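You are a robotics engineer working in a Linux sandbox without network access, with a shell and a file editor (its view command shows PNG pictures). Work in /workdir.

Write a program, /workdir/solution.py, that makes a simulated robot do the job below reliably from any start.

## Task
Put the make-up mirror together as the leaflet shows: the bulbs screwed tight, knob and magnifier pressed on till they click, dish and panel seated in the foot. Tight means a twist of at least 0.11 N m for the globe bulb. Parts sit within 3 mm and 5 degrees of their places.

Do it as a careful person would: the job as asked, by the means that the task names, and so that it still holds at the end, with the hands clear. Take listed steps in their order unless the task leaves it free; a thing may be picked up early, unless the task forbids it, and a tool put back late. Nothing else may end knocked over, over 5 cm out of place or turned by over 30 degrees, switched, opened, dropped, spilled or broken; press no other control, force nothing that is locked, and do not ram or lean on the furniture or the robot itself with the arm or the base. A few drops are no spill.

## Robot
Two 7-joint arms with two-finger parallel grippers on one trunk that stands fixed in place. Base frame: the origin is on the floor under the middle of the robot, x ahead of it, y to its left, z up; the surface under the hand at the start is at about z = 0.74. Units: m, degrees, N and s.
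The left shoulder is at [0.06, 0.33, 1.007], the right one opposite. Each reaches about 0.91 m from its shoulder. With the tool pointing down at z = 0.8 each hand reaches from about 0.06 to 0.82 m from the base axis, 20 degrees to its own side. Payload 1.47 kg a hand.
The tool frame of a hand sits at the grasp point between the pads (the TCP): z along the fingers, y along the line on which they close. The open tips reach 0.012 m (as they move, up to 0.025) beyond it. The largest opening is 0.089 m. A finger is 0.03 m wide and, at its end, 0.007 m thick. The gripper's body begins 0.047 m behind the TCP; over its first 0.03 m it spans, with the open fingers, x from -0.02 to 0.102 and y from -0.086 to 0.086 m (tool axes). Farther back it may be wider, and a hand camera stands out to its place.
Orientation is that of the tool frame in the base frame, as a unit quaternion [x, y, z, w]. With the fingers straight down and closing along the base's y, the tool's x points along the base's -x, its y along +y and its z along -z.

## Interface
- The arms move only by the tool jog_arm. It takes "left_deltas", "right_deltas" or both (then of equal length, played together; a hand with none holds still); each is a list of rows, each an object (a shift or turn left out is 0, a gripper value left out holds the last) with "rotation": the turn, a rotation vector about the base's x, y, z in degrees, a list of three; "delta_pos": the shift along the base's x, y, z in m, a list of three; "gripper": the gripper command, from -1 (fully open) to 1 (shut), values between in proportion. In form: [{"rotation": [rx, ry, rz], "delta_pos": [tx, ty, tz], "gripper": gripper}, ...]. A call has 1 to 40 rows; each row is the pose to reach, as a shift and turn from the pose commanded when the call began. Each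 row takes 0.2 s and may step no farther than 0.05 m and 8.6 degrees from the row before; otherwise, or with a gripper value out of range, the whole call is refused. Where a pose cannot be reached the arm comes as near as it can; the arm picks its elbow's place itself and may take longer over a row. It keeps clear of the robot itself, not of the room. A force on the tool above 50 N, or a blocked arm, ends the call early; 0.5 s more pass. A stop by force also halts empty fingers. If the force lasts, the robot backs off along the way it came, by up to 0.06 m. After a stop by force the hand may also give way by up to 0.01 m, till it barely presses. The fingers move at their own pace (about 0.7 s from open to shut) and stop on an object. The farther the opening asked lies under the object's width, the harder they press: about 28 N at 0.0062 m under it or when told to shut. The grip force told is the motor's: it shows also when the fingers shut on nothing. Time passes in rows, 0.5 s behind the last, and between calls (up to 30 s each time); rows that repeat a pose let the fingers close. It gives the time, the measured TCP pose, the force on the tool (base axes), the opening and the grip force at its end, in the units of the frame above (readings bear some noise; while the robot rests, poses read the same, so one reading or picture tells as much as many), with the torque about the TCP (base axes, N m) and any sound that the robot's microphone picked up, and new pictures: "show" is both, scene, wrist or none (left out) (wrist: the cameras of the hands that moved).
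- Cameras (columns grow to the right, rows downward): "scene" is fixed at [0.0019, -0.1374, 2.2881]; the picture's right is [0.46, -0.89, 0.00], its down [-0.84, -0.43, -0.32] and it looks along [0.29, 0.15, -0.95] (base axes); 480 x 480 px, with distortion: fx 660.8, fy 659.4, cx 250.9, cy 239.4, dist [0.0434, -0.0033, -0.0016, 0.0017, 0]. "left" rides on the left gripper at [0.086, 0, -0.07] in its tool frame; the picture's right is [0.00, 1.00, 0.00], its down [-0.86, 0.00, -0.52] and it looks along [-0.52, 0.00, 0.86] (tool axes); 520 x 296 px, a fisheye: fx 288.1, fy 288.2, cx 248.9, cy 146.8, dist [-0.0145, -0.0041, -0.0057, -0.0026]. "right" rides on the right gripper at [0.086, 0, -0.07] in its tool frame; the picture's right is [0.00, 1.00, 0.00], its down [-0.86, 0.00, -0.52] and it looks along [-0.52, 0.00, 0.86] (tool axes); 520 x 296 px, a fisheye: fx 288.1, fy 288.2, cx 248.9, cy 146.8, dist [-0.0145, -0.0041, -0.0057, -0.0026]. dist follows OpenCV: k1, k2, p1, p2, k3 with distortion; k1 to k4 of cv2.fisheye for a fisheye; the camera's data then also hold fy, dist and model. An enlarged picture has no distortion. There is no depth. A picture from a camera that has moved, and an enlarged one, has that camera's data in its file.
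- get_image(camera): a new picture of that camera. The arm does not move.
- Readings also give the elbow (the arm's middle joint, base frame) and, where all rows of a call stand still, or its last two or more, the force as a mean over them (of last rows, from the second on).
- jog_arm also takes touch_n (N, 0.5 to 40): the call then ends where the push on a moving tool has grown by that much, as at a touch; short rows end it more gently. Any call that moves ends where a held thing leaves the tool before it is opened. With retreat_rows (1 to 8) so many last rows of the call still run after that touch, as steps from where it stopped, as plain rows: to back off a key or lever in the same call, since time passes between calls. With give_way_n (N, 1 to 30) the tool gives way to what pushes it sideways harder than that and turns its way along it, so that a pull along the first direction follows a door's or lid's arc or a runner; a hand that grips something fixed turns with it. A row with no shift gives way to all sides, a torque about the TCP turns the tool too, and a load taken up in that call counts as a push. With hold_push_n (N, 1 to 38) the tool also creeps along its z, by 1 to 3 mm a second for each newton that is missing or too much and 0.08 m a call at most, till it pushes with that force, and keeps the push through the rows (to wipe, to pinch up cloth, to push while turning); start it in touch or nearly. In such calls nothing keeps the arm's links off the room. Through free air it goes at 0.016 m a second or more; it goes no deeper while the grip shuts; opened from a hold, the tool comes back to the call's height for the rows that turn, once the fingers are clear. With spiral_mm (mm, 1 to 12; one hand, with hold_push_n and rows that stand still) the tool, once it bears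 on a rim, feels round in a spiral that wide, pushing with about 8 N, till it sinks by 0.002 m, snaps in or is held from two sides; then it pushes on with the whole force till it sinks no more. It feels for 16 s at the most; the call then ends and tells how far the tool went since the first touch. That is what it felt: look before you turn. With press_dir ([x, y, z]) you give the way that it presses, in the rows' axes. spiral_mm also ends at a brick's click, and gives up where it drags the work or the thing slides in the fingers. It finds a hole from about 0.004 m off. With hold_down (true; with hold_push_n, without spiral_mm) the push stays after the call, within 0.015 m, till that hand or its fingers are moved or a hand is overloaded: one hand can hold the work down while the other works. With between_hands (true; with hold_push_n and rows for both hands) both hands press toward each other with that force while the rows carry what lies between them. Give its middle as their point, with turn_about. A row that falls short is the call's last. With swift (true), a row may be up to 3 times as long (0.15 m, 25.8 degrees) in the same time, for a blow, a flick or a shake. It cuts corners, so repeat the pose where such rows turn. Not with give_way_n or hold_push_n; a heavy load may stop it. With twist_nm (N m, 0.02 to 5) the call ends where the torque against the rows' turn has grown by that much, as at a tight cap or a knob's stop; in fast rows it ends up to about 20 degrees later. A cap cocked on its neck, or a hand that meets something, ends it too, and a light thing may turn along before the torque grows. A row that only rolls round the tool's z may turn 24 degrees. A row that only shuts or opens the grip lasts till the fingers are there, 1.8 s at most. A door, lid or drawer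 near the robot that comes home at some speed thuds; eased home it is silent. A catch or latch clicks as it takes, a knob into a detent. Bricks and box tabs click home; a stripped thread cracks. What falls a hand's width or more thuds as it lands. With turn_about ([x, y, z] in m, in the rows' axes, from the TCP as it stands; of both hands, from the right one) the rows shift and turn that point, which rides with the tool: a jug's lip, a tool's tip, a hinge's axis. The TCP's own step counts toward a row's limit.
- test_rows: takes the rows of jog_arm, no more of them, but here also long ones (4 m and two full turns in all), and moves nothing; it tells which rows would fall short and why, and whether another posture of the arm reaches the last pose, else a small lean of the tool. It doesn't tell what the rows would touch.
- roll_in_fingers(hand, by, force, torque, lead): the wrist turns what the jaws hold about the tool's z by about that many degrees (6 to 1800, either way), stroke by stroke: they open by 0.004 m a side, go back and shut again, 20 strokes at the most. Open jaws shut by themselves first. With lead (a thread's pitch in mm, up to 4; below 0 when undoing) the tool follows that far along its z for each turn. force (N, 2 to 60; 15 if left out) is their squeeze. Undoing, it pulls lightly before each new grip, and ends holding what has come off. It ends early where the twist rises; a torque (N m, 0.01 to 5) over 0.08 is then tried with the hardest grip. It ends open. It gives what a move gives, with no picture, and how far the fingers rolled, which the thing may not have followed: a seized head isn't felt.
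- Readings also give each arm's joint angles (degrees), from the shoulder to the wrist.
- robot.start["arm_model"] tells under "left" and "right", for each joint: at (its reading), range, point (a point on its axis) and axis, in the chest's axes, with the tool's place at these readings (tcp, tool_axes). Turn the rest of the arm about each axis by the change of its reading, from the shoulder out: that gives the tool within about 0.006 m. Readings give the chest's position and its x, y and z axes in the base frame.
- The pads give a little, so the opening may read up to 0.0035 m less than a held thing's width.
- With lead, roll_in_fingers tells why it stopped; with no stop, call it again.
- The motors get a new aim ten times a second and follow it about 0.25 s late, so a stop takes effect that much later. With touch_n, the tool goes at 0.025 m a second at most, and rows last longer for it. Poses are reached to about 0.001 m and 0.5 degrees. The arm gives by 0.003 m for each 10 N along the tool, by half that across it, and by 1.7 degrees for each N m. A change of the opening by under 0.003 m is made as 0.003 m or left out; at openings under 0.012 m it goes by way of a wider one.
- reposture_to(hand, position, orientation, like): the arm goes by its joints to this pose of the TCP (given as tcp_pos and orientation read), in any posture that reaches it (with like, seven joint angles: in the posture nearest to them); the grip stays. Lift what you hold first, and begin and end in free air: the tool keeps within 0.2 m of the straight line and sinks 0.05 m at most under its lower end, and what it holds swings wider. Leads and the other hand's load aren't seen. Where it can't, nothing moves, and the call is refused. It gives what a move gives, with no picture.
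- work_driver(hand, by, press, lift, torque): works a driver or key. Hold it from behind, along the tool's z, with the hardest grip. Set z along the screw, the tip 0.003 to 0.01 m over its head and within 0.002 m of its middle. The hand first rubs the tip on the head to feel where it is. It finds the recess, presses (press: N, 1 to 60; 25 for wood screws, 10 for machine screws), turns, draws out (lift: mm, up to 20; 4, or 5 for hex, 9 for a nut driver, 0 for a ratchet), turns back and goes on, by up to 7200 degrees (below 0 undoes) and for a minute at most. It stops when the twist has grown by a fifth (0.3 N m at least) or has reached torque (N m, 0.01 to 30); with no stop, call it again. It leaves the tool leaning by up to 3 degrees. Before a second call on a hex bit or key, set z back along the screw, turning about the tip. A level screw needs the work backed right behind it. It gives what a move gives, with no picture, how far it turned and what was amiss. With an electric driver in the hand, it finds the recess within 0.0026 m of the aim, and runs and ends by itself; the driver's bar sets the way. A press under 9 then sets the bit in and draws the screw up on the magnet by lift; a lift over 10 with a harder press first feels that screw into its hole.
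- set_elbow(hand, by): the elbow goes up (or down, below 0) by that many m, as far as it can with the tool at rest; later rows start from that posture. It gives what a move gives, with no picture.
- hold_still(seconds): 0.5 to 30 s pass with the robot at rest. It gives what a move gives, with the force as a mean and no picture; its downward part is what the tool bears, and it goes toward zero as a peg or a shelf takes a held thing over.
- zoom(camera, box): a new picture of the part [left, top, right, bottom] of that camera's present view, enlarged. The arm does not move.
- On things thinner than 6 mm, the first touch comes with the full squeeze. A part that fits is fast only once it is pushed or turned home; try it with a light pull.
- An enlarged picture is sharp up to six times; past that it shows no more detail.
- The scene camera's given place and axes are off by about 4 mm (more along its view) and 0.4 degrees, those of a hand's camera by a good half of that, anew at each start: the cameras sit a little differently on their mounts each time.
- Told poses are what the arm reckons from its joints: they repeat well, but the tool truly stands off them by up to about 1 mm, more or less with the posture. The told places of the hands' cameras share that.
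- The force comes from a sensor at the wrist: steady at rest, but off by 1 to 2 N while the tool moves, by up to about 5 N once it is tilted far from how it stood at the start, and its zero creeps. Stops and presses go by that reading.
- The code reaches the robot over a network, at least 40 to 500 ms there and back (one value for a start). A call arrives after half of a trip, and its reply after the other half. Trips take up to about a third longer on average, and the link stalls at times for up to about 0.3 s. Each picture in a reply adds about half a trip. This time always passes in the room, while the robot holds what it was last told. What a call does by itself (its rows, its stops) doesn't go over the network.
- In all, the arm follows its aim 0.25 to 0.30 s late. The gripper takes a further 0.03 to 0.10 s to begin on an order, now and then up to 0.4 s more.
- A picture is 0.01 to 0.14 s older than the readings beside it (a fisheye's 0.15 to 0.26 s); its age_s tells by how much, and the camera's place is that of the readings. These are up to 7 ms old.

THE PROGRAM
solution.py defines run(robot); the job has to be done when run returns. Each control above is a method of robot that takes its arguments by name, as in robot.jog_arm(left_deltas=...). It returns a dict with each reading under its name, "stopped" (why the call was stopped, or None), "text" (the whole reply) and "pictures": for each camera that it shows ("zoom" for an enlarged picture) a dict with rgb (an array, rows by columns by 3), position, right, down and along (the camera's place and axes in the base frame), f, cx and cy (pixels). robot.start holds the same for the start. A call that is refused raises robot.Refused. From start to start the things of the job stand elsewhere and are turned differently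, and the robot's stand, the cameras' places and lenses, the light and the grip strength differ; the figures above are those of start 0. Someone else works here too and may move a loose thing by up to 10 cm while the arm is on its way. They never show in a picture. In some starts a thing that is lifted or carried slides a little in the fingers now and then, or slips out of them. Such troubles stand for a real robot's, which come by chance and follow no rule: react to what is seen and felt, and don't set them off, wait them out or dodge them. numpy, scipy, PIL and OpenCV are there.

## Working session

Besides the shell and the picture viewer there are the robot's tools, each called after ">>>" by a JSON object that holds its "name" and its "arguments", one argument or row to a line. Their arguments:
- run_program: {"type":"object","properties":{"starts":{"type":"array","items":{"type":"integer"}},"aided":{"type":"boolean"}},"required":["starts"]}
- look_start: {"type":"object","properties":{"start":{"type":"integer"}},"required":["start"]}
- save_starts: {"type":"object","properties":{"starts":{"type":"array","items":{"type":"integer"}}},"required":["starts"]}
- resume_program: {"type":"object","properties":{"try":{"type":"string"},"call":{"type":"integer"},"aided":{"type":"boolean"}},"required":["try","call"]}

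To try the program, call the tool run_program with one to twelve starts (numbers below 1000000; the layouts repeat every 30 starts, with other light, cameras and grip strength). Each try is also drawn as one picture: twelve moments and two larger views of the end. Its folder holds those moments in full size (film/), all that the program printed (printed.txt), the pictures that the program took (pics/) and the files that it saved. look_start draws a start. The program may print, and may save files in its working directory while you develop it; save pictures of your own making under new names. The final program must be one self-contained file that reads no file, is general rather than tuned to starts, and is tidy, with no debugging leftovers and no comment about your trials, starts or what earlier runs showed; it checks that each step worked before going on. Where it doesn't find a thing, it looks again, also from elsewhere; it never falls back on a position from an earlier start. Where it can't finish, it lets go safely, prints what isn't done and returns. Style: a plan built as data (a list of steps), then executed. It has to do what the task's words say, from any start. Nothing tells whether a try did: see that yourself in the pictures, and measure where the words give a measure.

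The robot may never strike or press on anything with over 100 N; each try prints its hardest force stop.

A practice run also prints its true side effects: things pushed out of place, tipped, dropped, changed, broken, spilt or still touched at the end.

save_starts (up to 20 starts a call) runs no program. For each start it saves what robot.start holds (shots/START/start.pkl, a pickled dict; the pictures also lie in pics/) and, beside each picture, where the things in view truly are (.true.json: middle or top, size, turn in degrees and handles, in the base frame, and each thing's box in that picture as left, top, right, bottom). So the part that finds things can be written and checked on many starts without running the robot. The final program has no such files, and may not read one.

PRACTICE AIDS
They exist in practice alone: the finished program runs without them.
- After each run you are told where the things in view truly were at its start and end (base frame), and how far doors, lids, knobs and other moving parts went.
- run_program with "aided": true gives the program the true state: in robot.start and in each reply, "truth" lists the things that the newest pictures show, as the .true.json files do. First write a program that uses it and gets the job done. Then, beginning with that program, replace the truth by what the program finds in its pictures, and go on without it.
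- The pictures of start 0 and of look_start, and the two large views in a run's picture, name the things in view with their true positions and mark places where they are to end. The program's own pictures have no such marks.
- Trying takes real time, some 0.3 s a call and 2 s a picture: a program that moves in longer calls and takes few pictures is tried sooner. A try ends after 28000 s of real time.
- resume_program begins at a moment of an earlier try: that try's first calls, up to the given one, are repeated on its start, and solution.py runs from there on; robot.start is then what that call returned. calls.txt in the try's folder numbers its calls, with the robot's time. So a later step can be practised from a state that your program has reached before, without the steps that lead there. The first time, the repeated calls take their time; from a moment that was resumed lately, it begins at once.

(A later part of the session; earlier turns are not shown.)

View /workdir/runs/031_start15/film.png

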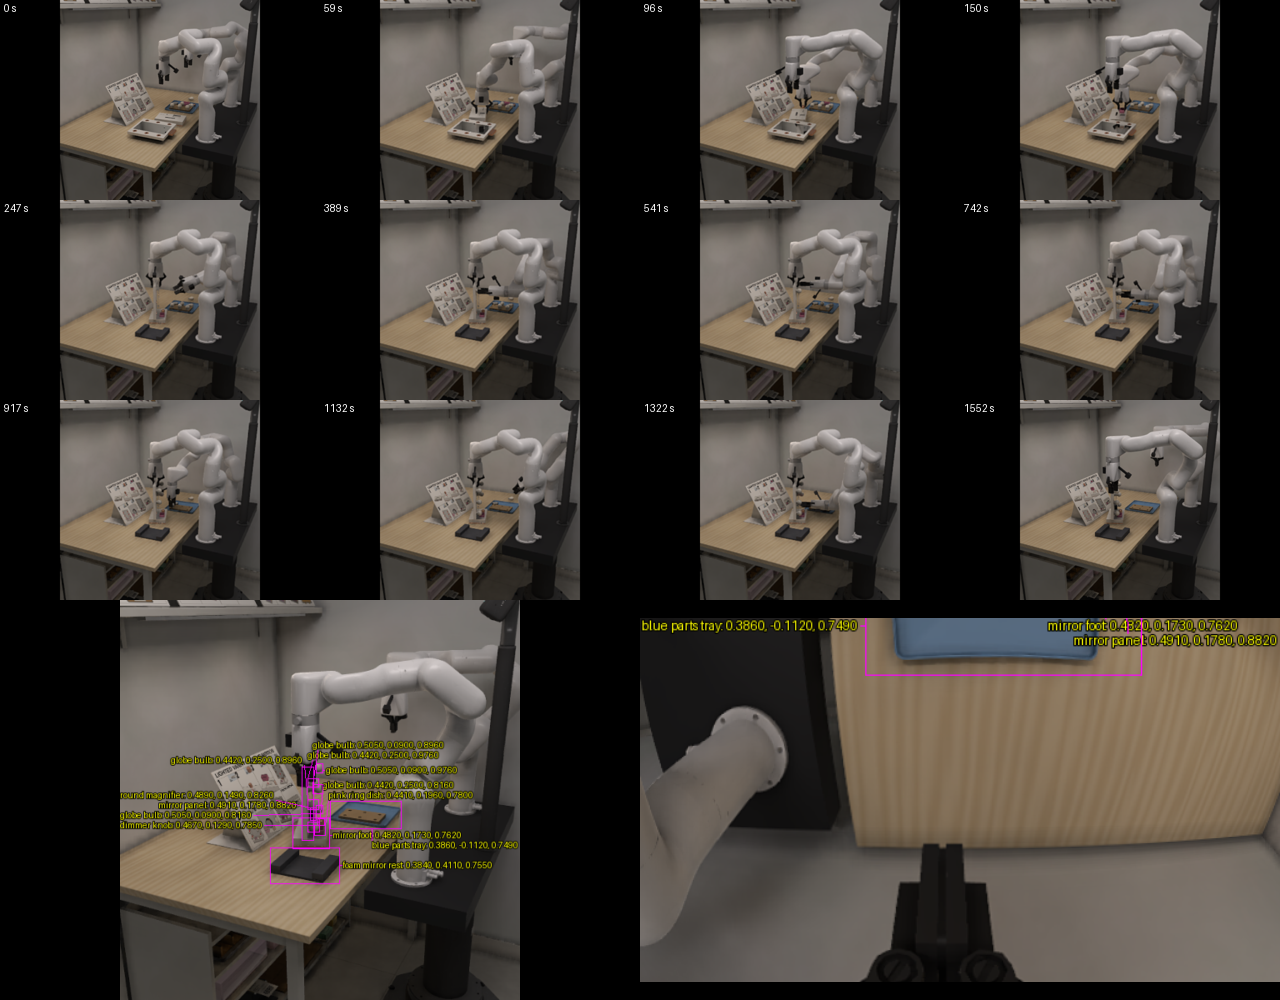

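```bash
cd /workdir/dev; wc -l src/*.py; cat src/80_steps.py
```

```text
   237 src/10_geometry.py
   498 src/20_arm.py
   254 src/30_view.py
    94 src/40_kinds.py
   185 src/50_room.py
   179 src/60_looking.py
   209 src/70_handling.py
   437 src/80_steps.py
    94 src/90_plan.py
  2187 total
# ------------------------------------------------------------------------------- the steps

FOOT_GRIP = 0.0645      # from the slot to the front face
ROUND_FOOT = lattice(both(0.12), both(0.06), [-0.02, 0.15])     # the frame for its pictures
GLOBE_IN_HAND = np.array([0, 0, 0.015])
AT_MOUTH = 0.03         # how far a globe is from the panel where its thread begins
PITCH = 0.0025
TIGHT = 0.19            # N m; the task asks for 0.11


def bulb_grip(panel, socket, roll=0.0, turned=0.0):
    """The hand on the axis of a bulb in its socket; at no roll the camera is on top."""
    globe = panel(socket + (AT_MOUTH - PITCH * turned / 360) * Z)
    return Pose(globe, turn(-panel.z, roll) @ axes(-panel.z, Z)) @ Pose(-GLOBE_IN_HAND)


def top_grip(panel, tilt):
    """The left hand's way down to the upright panel's top, leaning to its own side by tilt."""
    grip = panel @ Pose([0, 0.108, -0.009], turn(Z, tilt) @ axes(-Y, -X))
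    return [grip.shifted(-0.06 * grip.z), grip]


def find_work_place(job):
    """A free place where the mirror faces the robot and the right hand reaches every socket."""
    room, hand = job.room, hand_balls(0.04)
    nearest = max(0.42, room.tray.pose.p[0] - 0.055)
    places = [flat([x, y, TABLE + FOOT.height], yaw) for x, y, yaw in product(
        np.arange(nearest, 0.67, 0.015), np.arange(-0.1, 0.26, 0.008), (-90, -80, -70, -60))]
    staying = [room.tray, room.foam, room.leaflet, room.magnifier]
    staying += [bulb for bulb in room.bulbs if not room.stands(bulb.pose)]
    staying = [solid for thing in staying for solid in thing.solids()]
    rated = []
    for place, free in zip(places, room.clearances(room.foot, places)):
        panel = place @ IN_SLOT
        if free > 0.01 and distance(place(RECESS)[:2], job.right.chain.points[0, :2]) < 0.695:
            lowest = [min(gap(carried(bulb_grip(panel, socket, roll), hand), staying, 0.02)
                          for roll in (-90, -60, -30, 0)) for socket in SOCKETS[[0, 3]]]
            behind = gap(carried(place, FOOT.balls()), room.leaflet.solids(), 0.04)
            holder = gap(carried(panel.inv(), balls_at(room.holes())), PANEL.body, 0.1)
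            rated.append((100 * max(0.0, 0.025 - free) + 150 * (0.04 - sum(lowest))
                          + 70 * (0.04 - behind) + 80 * (0.1 - holder) + 4 * abs(place.p[0] - 0.5)
                          + 0.01 * (azimuth_of(place.x) + 90), place))
    best, tried = (np.inf, None), []
    for cost, place in sorted(rated, key=lambda option: option[0]):
        if len(tried) < 30 and all(distance(place.p, other.p) > 0.025
                                   or angle_between(place.x, other.x) > 15 for other in tried):
            tried.append(place)
            if not len(job.left.chain.postures(top_grip(place @ IN_SLOT, 5)[0])):
                continue
            for socket in SOCKETS[[0, 3, 2]]:
                if cost < best[0]:
                    grips = [bulb_grip(place @ IN_SLOT, socket, roll) for roll in (-100, -55, -10)]
                    cost += job.right.posture([grips[0].shifted(-0.04 * grips[0].z), *grips],
                                              [room.foot, room.panel, *room.bulbs])[0] / 2
            best = min(best, (cost, place), key=lambda option: option[0])
    if best[1] is None:
        raise Trouble("there is no free place to build the mirror")
    return best[1]


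def foot_paths(job):
    """Ways for the foot to its work place, as low as clears all else, each with its cost."""
    start, goal = job.room.foot.pose, job.work_place
    least = start.turn_to(goal)[2]
    for height, by in product((0.014, 0.03, 0.067), (least, least - 360 * np.sign(least))):
        shares = np.linspace(0, 1, 4 + int(abs(by) / 12))
        path = [flat([*(start.p + share * (goal.p - start.p))[:2], goal.p[2] + height],
                     azimuth_of(start.x) + share * by) for share in shares]
        if job.room.clearances(job.room.foot, path).min() > 0.007:
            yield 30 * height + abs(by) / 90, path + [goal]


def set_foot_down(arm, place):
    foot = arm.held
    place = flat([*place.p[:2], TABLE + FOOT.height], azimuth_of(place.x))
    arm.line(place.shifted(0.006 * Z) @ foot.local.inv(), step=0.006)
    arm.touch(-0.011 * Z, 8, step=0.001)
    arm.way_out = arm.pose.shifted(0.08 * Z)
    arm.release(by=0.006)
    foot.put(place)
    arm.withdraw()


def grip_foot(job):
    """Takes the foot by one finger in its slot, with a free hand that can carry it all the way."""
    foot = job.room.foot
    job.work_place = find_work_place(job)
    in_foot = [Pose([0, -0.02475, fingertip(FOOT_GRIP) - 0.009], axes(-Z, side * X))
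               for side in (1, -1)]
    options = [(cost, way_in(foot.pose @ grip) + [pose @ grip for pose in path])
               for (cost, path), grip in product(foot_paths(job), in_foot)]
    for arm in (job.left, job.right):
        if not arm.held:
            arm.other.park()
            with suppress(NoRoom):
                grip = corrected(job, arm, foot, arm.go(options, FOOT_GRIP + 0.006, [foot])[2])
                reach(arm, grip.shifted(0.02 * Z), foot)
                return close_on(arm, foot, 0.02 * Z, corrected(job, arm, foot, grip), FOOT_GRIP)
    raise NoRoom("no hand can carry the foot")


def place_foot(job):
    """Stands the foot where the mirror is built."""
    foot = job.room.foot
    if not foot.carrier:
        grip_foot(job)
    arm = foot.carrier
    paths = [[pose @ foot.local.inv() for pose in path]
             for _, path in sorted(foot_paths(job), key=lambda option: option[0])]
    poses = next(filter(arm.can_follow, paths), None)
    if poses is None:
        set_foot_down(arm, foot.pose)
        raise Trouble("there is no clear way for the foot")
    arm.way_out = None
    arm.line(poses[0], step=0.006)
    arm.play([(a.toward(b, share), None) for a, b in zip(poses, poses[1:-1])
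              for share in np.linspace(0, 1, 4 + int(distance(a.p, b.p) / 0.02))[1:]])
    set_foot_down(arm, job.work_place)
    job.look(arm, foot)
    if not is_near(foot.pose, job.work_place, 0.008, 5):
        raise Trouble("the foot is not at its work place")
    job.foot_placed = True
    if arm is job.left:
        arm.park()


def put_on_foot(job, name, seat, lead, rest):
    """Lowers the knob onto its shaft or the dish into its recess."""
    arm, foot, thing = job.right, job.room.foot, getattr(job.room, name)
    if thing.carrier is not foot:
        if arm.held is not thing:
            fetch(job, thing, flat_grips)
        job.check_hand(arm)
        grips = [foot.pose @ seat @ spun(by) @ thing.local.inv()
                 for by in range(0, 360, thing.kind.period or 30)]
        _, grip = arm.go([(0, [grip.shifted(0.035 * Z), grip]) for grip in grips])
        goal = corrected(job, arm, foot, grip) @ thing.local
        job.check_hand(arm)
        thing.snaps = arm.snaps
        if insert(arm, goal, -Z, lead, 4) > rest + 0.003:
            raise Trouble(f"the {name} does not go into its place")
        arm.release(foot)
        thing.put(goal.shifted(rest * Z), foot)
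        arm.withdraw()
    else:
        arm.aim_camera(thing.pose.p, [(0, thing.pose.p + 0.2 * heading(azimuth, 70))
                                      for azimuth in (180, 225, 270)])
    job.look(arm, foot)
    job.confirm(arm, thing)


def press_home(job, name):
    """Presses on a part with the shut fingertips, harder and harder, till it clicks."""
    arm, thing = job.right, getattr(job.room, name)
    face = thing.pose
    if arm.snaps == thing.snaps:
        tips = [Pose(face((fingertip(0) + 0.004) * Z), face.R @ axes(-Z, heading(azimuth)))
                for azimuth in range(0, 360, 30)]
        _, near = arm.go([(0, [pose.shifted(0.025 * face.z), pose]) for pose in tips], 0, [thing])
        if job.steadied:
            bear_down(job, 35)
        arm.settle_at(near)
        if not arm.touch(-0.014 * face.z, 3, step=0.001):
            raise Trouble(f"the {name} is not under the fingers")
        for force in (18, 25, 31, 35, 38):
            if arm.snaps == thing.snaps:
                arm.push(force)
        arm.withdraw()
    if arm.snaps == thing.snaps:
        raise Trouble(f"the {name} does not click")
    thing.home = True


def hook(panel, tilt, slant, opening):
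    """The left hand at the panel's left edge, slanting down, with that edge raised by tilt."""
    edge = np.array([0.07, 0.04, -0.018]) + 0.18 * heading(180, tilt)
    R = axes(heading(0, -slant), Y)
    up = heading(0, 90 - slant)
    return panel @ Pose(edge + up * opening / 2 + (0.035 - fingertip(opening)) * R[:, 2], R)


def raising(lying):
    """The poses and openings with which a finger under the panel's edge raises that edge."""
    return [(hook(lying, tilt, slant, opening), opening) for tilt, slant, opening in (
        (0, 35, 0.054), (3, 33, 0.054), (6, 27, 0.054), (9, 21, 0.054), (13, 15, 0.054),
        (13, 15, 0.044), (13, 15, 0.034), (13, 15, 0.024), (13, 15, 0.018))]


def way_up(lying):
    """The hand's way under the lying panel, and on with it till it is upright."""
    under = hook(lying, 0, 35, 0.054).shifted(-0.001 * Z)
    lifted = hook(lying, 0, 0, 0.018).shifted(0.24 * Z)
    turning = [lifted.turned(lifted.z, by, lifted.p) for by in (0, 45, 90)]
    return [under.shifted(0.07 * Z - 0.07 * under.z), under.shifted(-0.05 * under.z), under,
            lifted.shifted(-0.17 * Z), *turning]


def lift_panel(job):
    """Raises the panel's edge with one finger, grips that edge and stands the panel up."""
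    arm, panel = job.left, job.room.panel
    job.right.park()
    arm.aim_camera(panel.pose.p, [(0, panel.pose.p + 0.3 * heading(180, 75))])
    job.look(arm, panel)
    arm.go([(0, way_up(panel.pose))], 0.054, [panel, job.room.foam])
    job.measure(arm, panel, [arm.view()], [0.004, 0.004, 0, 0, 0, 2])
    _, near, under, low, lifted, _, upright = way_up(panel.pose)
    arm.line(near)
    if arm.touch(under.p - arm.pose.p, 5) and distance(under.p, arm.pose.p) > 0.005:
        raise Trouble("the finger does not get under the panel")
    for pose, opening in raising(panel.pose)[1:]:
        arm.line(pose, step=0.004, swing=3, opening=opening)
    arm.grip(0.018)
    panel.lay = panel.pose
    arm.take_over(panel)
    panel.local, arm.way_out = hook(Pose(), 0, 0, 0.018).inv(), None
    arm.line(low, step=0.005, swing=3)
    arm.line(lifted, step=0.02)
    arm.line(upright, swing=6)


def lay_panel_back(job):
    arm, panel = job.left, job.room.panel
    hover, near, _, low, lifted, _, _ = way_up(panel.lay)
    arm.go([(0, [lifted, low])])
    arm.line(low, step=0.015)
    for pose, opening in raising(panel.lay)[::-1]:
        arm.line(pose, step=0.004, swing=3, opening=opening)
    arm.held, arm.way_out = None, hover
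    panel.put(panel.lay)
    arm.line(near, step=0.01)
    arm.withdraw()


def watch(job, target, azimuths):
    """A picture of the mirror by the right camera, from the front and a little above."""
    foot = job.room.foot.pose
    job.right.aim_camera(target, [(0.3 * i + abs(rise - 32) / 15 + abs(far - 0.3) * 20,
                                   target + far * heading(azimuth_of(-foot.y) + azimuth, rise))
                                  for (i, azimuth), rise, far
                                  in product(enumerate(azimuths), (32, 45), (0.3, 0.25))])
    return job.right.view(foot(ROUND_FOOT))


def seat_panel(job):
    arm, panel, foot = job.left, job.room.panel, job.room.foot
    if arm.held is not panel:
        lift_panel(job)
    if not arm.holds():
        raise Trouble("the panel has left the fingers")
    grip = foot.pose @ IN_SLOT @ panel.local.inv()
    arm.go([(0, [grip.shifted(0.05 * Z), grip])], skip=[foot])
    views = [watch(job, foot.pose(0.05 * Z), azimuths) for azimuths in ((10, 20, 30), (55, 45, 65))]
    job.measure(job.right, foot, views, [0.004, 0.004, 0.001, 0, 0, 2])
    views = [job.align(job.right, foot, view) for view in views]
    job.measure(job.right, panel, views, [0.01, 0.01, 0.004, 3, 3, 5], arm.slips(4))
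    arm.settle_at((foot.pose @ IN_SLOT @ panel.local.inv()).shifted(0.034 * Z), step=0.01, swing=3)
    view = job.align(job.right, foot, job.right.view(foot.pose(ROUND_FOOT)))
    job.measure(job.right, panel, [view], [0.002, 0.002, 0, 0, 0, 1])
    if insert(arm, foot.pose @ IN_SLOT, -Z, 0.027, 6) > 0.003:
        raise Trouble("the panel does not go into its slot")
    arm.way_out = arm.pose.shifted(-0.06 * arm.pose.z)
    arm.release(by=0.02)
    arm.withdraw()
    panel.put(foot.pose @ IN_SLOT)
    foot.put(foot.pose, panel)


def steady(job):
    """The left hand takes the mirror by its top and presses it lightly into the foot."""
    arm, panel = job.left, job.room.panel
    if not job.steadied:
        options = [(tilt / 3, top_grip(panel.pose, tilt)) for tilt in (0, 8, 16)]
        _, grip = arm.go(options, 0.045, [panel])
        if arm.touch(grip.p - arm.pose.p, 5):
            raise Trouble("the fingers met something on their way to the panel's top")
        job.unloaded = arm.force
        arm.grip(0.018)
        job.steadied = True
    bear_down(job, 6)
    views = [watch(job, panel.pose(-0.03 * Y), around) for around in ((50, 40, 60), (10, 20, 30))]
    job.measure(job.right, panel, views, [0.003, 0.002, 0.003, 2, 2, 1],
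                [panel.pose.shifted(-by * panel.pose.z) for by in (0.007, 0.014, 0.021)])


def bear_down(job, force):
    """The left hand presses the mirror straight down with that force."""
    job.left.bear(job.unloaded + force * Z, 2.5)


def start_bulb(job, socket):
    """Brings the bulb in hand to a socket and turns it till a light pull shows that it holds."""
    arm, panel = job.right, job.room.panel
    bulb = arm.held
    job.check_hand(arm)
    as_held = Pose(GLOBE_IN_HAND) @ bulb.local.inv()

    def options():
        for roll in range(0, 360, 15):
            grips = [bulb_grip(panel.pose, socket, roll + more) @ as_held for more in (0, 45, 90)]
            yield 1 - grips[1].x[2], [grips[0].shifted(0.025 * panel.pose.z), *grips]

    _, grip, _, _ = arm.go(options())
    mouth = panel.pose.inv() @ grip @ bulb.local
    job.measure(arm, panel, [arm.view(panel.pose(socket + lattice(both(0.05), both(0.05), [0])))],
                [0.003, 0.003, 0.0005, 0, 0, 0])
    job.check_hand(arm)
    inward, free = -panel.pose.z, arm.force
    for _ in range(2):
        if insert(arm, panel.pose @ mouth, inward, 0.004, 2.5) > 0.003:
            raise Trouble("the bulb does not go into its socket")
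        arm.bear(free - 3 * inward)
        arm.line(arm.aim.turned(inward, 90, bulb.pose.p).shifted(0.0006 * inward), swing=6)
        if is_caught(arm, inward, free):
            arm.bear(free)
            arm.release(panel, by=0.007)
            bulb.turned = 90.0
            return bulb
        arm.line(arm.aim.turned(inward, -90, bulb.pose.p), swing=6)
    raise Trouble("the bulb's thread does not take")


def is_caught(arm, inward, free):
    """Pulls lightly at what the hand holds, and tells whether that stays where it is."""
    begin = arm.pose.p
    for by in (0.003, 0.002, 0.002, 0.002):
        arm.shift(-by * inward, step=0.001)
        if (arm.force - free) @ inward > 2.5:
            return True
        if (begin - arm.pose.p) @ inward > 0.004:
            break
    return False


def stroke_range(job, bulb, socket):
    """The rolls between which the hand can turn at this socket."""
    arm, panel = job.right, job.room.panel.pose
    now = bulb_grip(panel, socket).turn_to(arm.pose) @ -panel.z
    hand, solids = hand_balls(0.04), arm.obstacles([bulb])
    ends = []
    for way in (-5, 5):
        by = 0
        while abs(np.degrees(arm.q[6]) + by + way) < 170 and min(
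                gap(carried(bulb_grip(panel, socket, now + by + way, turned), hand), solids)
                for turned in (0, 1080)) > 0.003:
            by += way
        ends.append(now + by)
    low, high = ends
    if high - low < 35:
        raise NoRoom("the hand has no room to turn the bulb")
    low = np.clip(now - 90, low, max(low, high - 175))
    return now, low, min(high, low + 175)


def tighten(job, bulb, socket):
    """Screws a started bulb in, stroke by stroke, till the twist shows that it is tight."""
    arm, panel = job.right, job.room.panel.pose
    inward = -panel.z

    def grip(roll):
        return bulb_grip(panel, socket, roll, min(bulb.turned, 1080))

    if distance(arm.pose.p, grip(0).p) > 0.015:
        arm.go([(0, [grip(roll).shifted(-0.04 * inward), grip(roll), grip(roll + 60)])
                for roll in range(-150, 91, 30)], 0.04, [bulb])
    roll, low, high = stroke_range(job, bulb, socket)
    arm.way_out = grip(roll).shifted(-0.05 * inward)
    while bulb.turned < 1600:
        arm.line(grip(roll))
        arm.play([(arm.aim.turned(arm.aim.z, by, arm.aim.p), None)
                  for by in np.linspace(0, low - roll, 2 + int(abs(low - roll) / 20))[1:]])
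        arm.grip(WIDTHS[BULB])
        slack, begin = arm.torque @ inward, arm.q[6]
        slow = bulb.turned + high - low > 750
        goal = bulb_grip(panel, socket, high - 10, min(bulb.turned + high - low, 1080))
        reply = arm.line(goal, swing=3 if slow else 8, twist_nm=0.08 if slow else 0.15)
        for _ in range(5 * bool(reply["stopped"])):
            if slack - arm.torque @ inward < TIGHT:
                arm.line(arm.aim.turned(inward, 2, arm.aim.p))
        twist, by = slack - arm.torque @ inward, np.degrees(arm.q[6] - begin)
        bulb.turned, roll = bulb.turned + by, low + by
        arm.open(0.04)
        arm.way_out = grip(roll).shifted(-0.05 * inward)
        if twist >= TIGHT:
            arm.withdraw()
            if bulb.turned < 700:
                raise Trouble("the bulb jams before it is home")
            bulb.put(bulb_grip(panel, socket, 0, 1080) @ Pose(GLOBE_IN_HAND), job.room.panel)
            bulb.home = True
            return
    raise Trouble("the bulb does not get tight")


def fit_bulb(job, number):
    arm, room, socket = job.right, job.room, SOCKETS[number]
    while number not in job.in_socket:
        bulb = arm.held or min((bulb for bulb in room.bulbs if not bulb.carrier),
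                               key=lambda bulb: (not room.stands(bulb.pose), -bulb.pose.p[1]))
        if not arm.held and angle_between(bulb.pose.z, -Z) < 10:
            fetch(job, bulb, upright_grips)
        elif not arm.held or angle_between(bulb.local.z, Z) > 18:
            stand_up(job, bulb)
        else:
            job.in_socket[number] = start_bulb(job, socket)
    tighten(job, job.in_socket[number], socket)


def put_on_peg(job):
    arm, panel, thing = job.right, job.room.panel, job.room.magnifier
    if arm.held is not thing:
        fetch(job, thing, flat_grips)
    job.check_hand(arm)
    grips = [panel.pose @ ON_PEG @ spun(by) @ thing.local.inv() for by in range(0, 360, 5)]
    before = 0.045 * panel.pose.z
    _, grip = arm.go([(1 - grip.x[2], [grip.shifted(before), grip]) for grip in grips])
    seat = panel.pose.inv() @ grip @ thing.local
    job.measure(arm, panel, [arm.view()], [0.003, 0.003, 0.0005, 0, 0, 0])
    job.check_hand(arm)
    bear_down(job, 22)
    thing.snaps = arm.snaps
    if insert(arm, panel.pose @ seat, -panel.pose.z, 0.007, 4) > 0.0045:
        raise Trouble("the magnifier does not go onto its peg")
    arm.push(15)
    arm.release(panel, by=0.007)
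    arm.withdraw()


def clear_hands(job):
    job.right.withdraw()
    job.right.park()
    if job.steadied:
        bear_down(job, 3)
        job.left.release(by=0.025)
        job.left.way_out, job.steadied = job.left.pose @ Pose(-0.06 * Z), False
    job.left.withdraw()
    job.left.park()
```

```bash
cd /workdir/dev; cat off.py; cat go.sh; cat build.sh; cat ed.py; cat L.sh; ls /workdir/runs | tail -15
```

```text
"""offline access to a saved state:  from off import *; job=load('019_start0',2)"""
import os,sys,glob,time,pickle
os.chdir('/tmp')
exec(''.join(open(f).read() for f in sorted(glob.glob('/workdir/dev/src/*.py')))+open('/workdir/dev/dev.py').read())
del print
np.set_printoptions(precision=4,suppress=True,linewidth=170)
class Rob:
    class Refused(Exception): pass
def load(run,step): return _io(Rob(),f'/workdir/runs/{run}/state{step}.pkl')[0]

def shot(f):
    d=pickle.load(open(f,'rb')); vs=[]
    for v in d['views']:
        class A: pose=Pose(*v['tool']); opening=v['opening']; lens=Pose(*v['lens']); wood=v['wood']
        vs.append(View(dict(v['pic'],rgb=cv2.imdecode(v['png'],1)),A))
    return vs,Pose(*d['before']),Pose(*d['after']),d
io=_io
#!/bin/bash
# go.sh [run:step[:stop] ...] : build with the harness ; STOP=n env for plain runs
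cd /workdir/dev; R=""
for a in "$@"; do IFS=: read r s e <<< "$a"; R="$R('$r',$s,${e:-99}),"; echo -n "$r "; grep "== step $s " /workdir/runs/$r/log.txt; done
echo "RESUME=[$R]; STOP=${STOP:-99}" > cfg.py
sh build.sh dev.py; python3 -m py_compile /workdir/solution.py
#!/bin/sh
# usage: build.sh [extra dev files...]
cd /workdir/dev; cat src/*.py "$@" > /workdir/solution.py
"""tiny helper: rep(file, old, new)"""
import glob
def rep(f, old, new, n=1):
    p = glob.glob(f'/workdir/dev/src/{f}*.py')[0] if f[0].isdigit() else f'/workdir/dev/{f}'
    s = open(p).read()
    assert s.count(old) == n, (f, s.count(old), old[:70])
    open(p, 'w').write(s.replace(old, new))
def func(f, name, new):
    """replace the def (function or method) called name by new"""
    import re
    p = glob.glob(f'/workdir/dev/src/{f}*.py')[0]
    L = open(p).read().split('\n')
    idx = [i for i, l in enumerate(L) if re.match(r'\s*(def|class) ' + name + r'\b', l)]
    assert len(idx) == 1, (name, idx)
    i = idx[0]; ind = len(L[i]) - len(L[i].lstrip()); j = i + 1
    while j < len(L) and (not L[j].strip() or len(L[j]) - len(L[j].lstrip()) > ind): j += 1
    while not L[j - 1].strip(): j -= 1
    if not new:
        while j < len(L) and not L[j].strip(): j += 1
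    L[i:j] = new.strip('\n').split('\n') if new else []
    open(p, 'w').write('\n'.join(L))
#!/bin/sh
# L.sh start [grep pattern] : log of the newest run of that start without the move lines
d=$(ls -d /workdir/runs/*_start$1 | tail -1); echo $d; grep -v '^   \.' $d/log.txt | cut -c1-${2:-220}
030_start4
030_start5
030_start6
030_start7
030_start9
031_start10
031_start12
031_start13
031_start14
031_start15
031_start17
031_start19
031_start3
031_start5
031_start8
```

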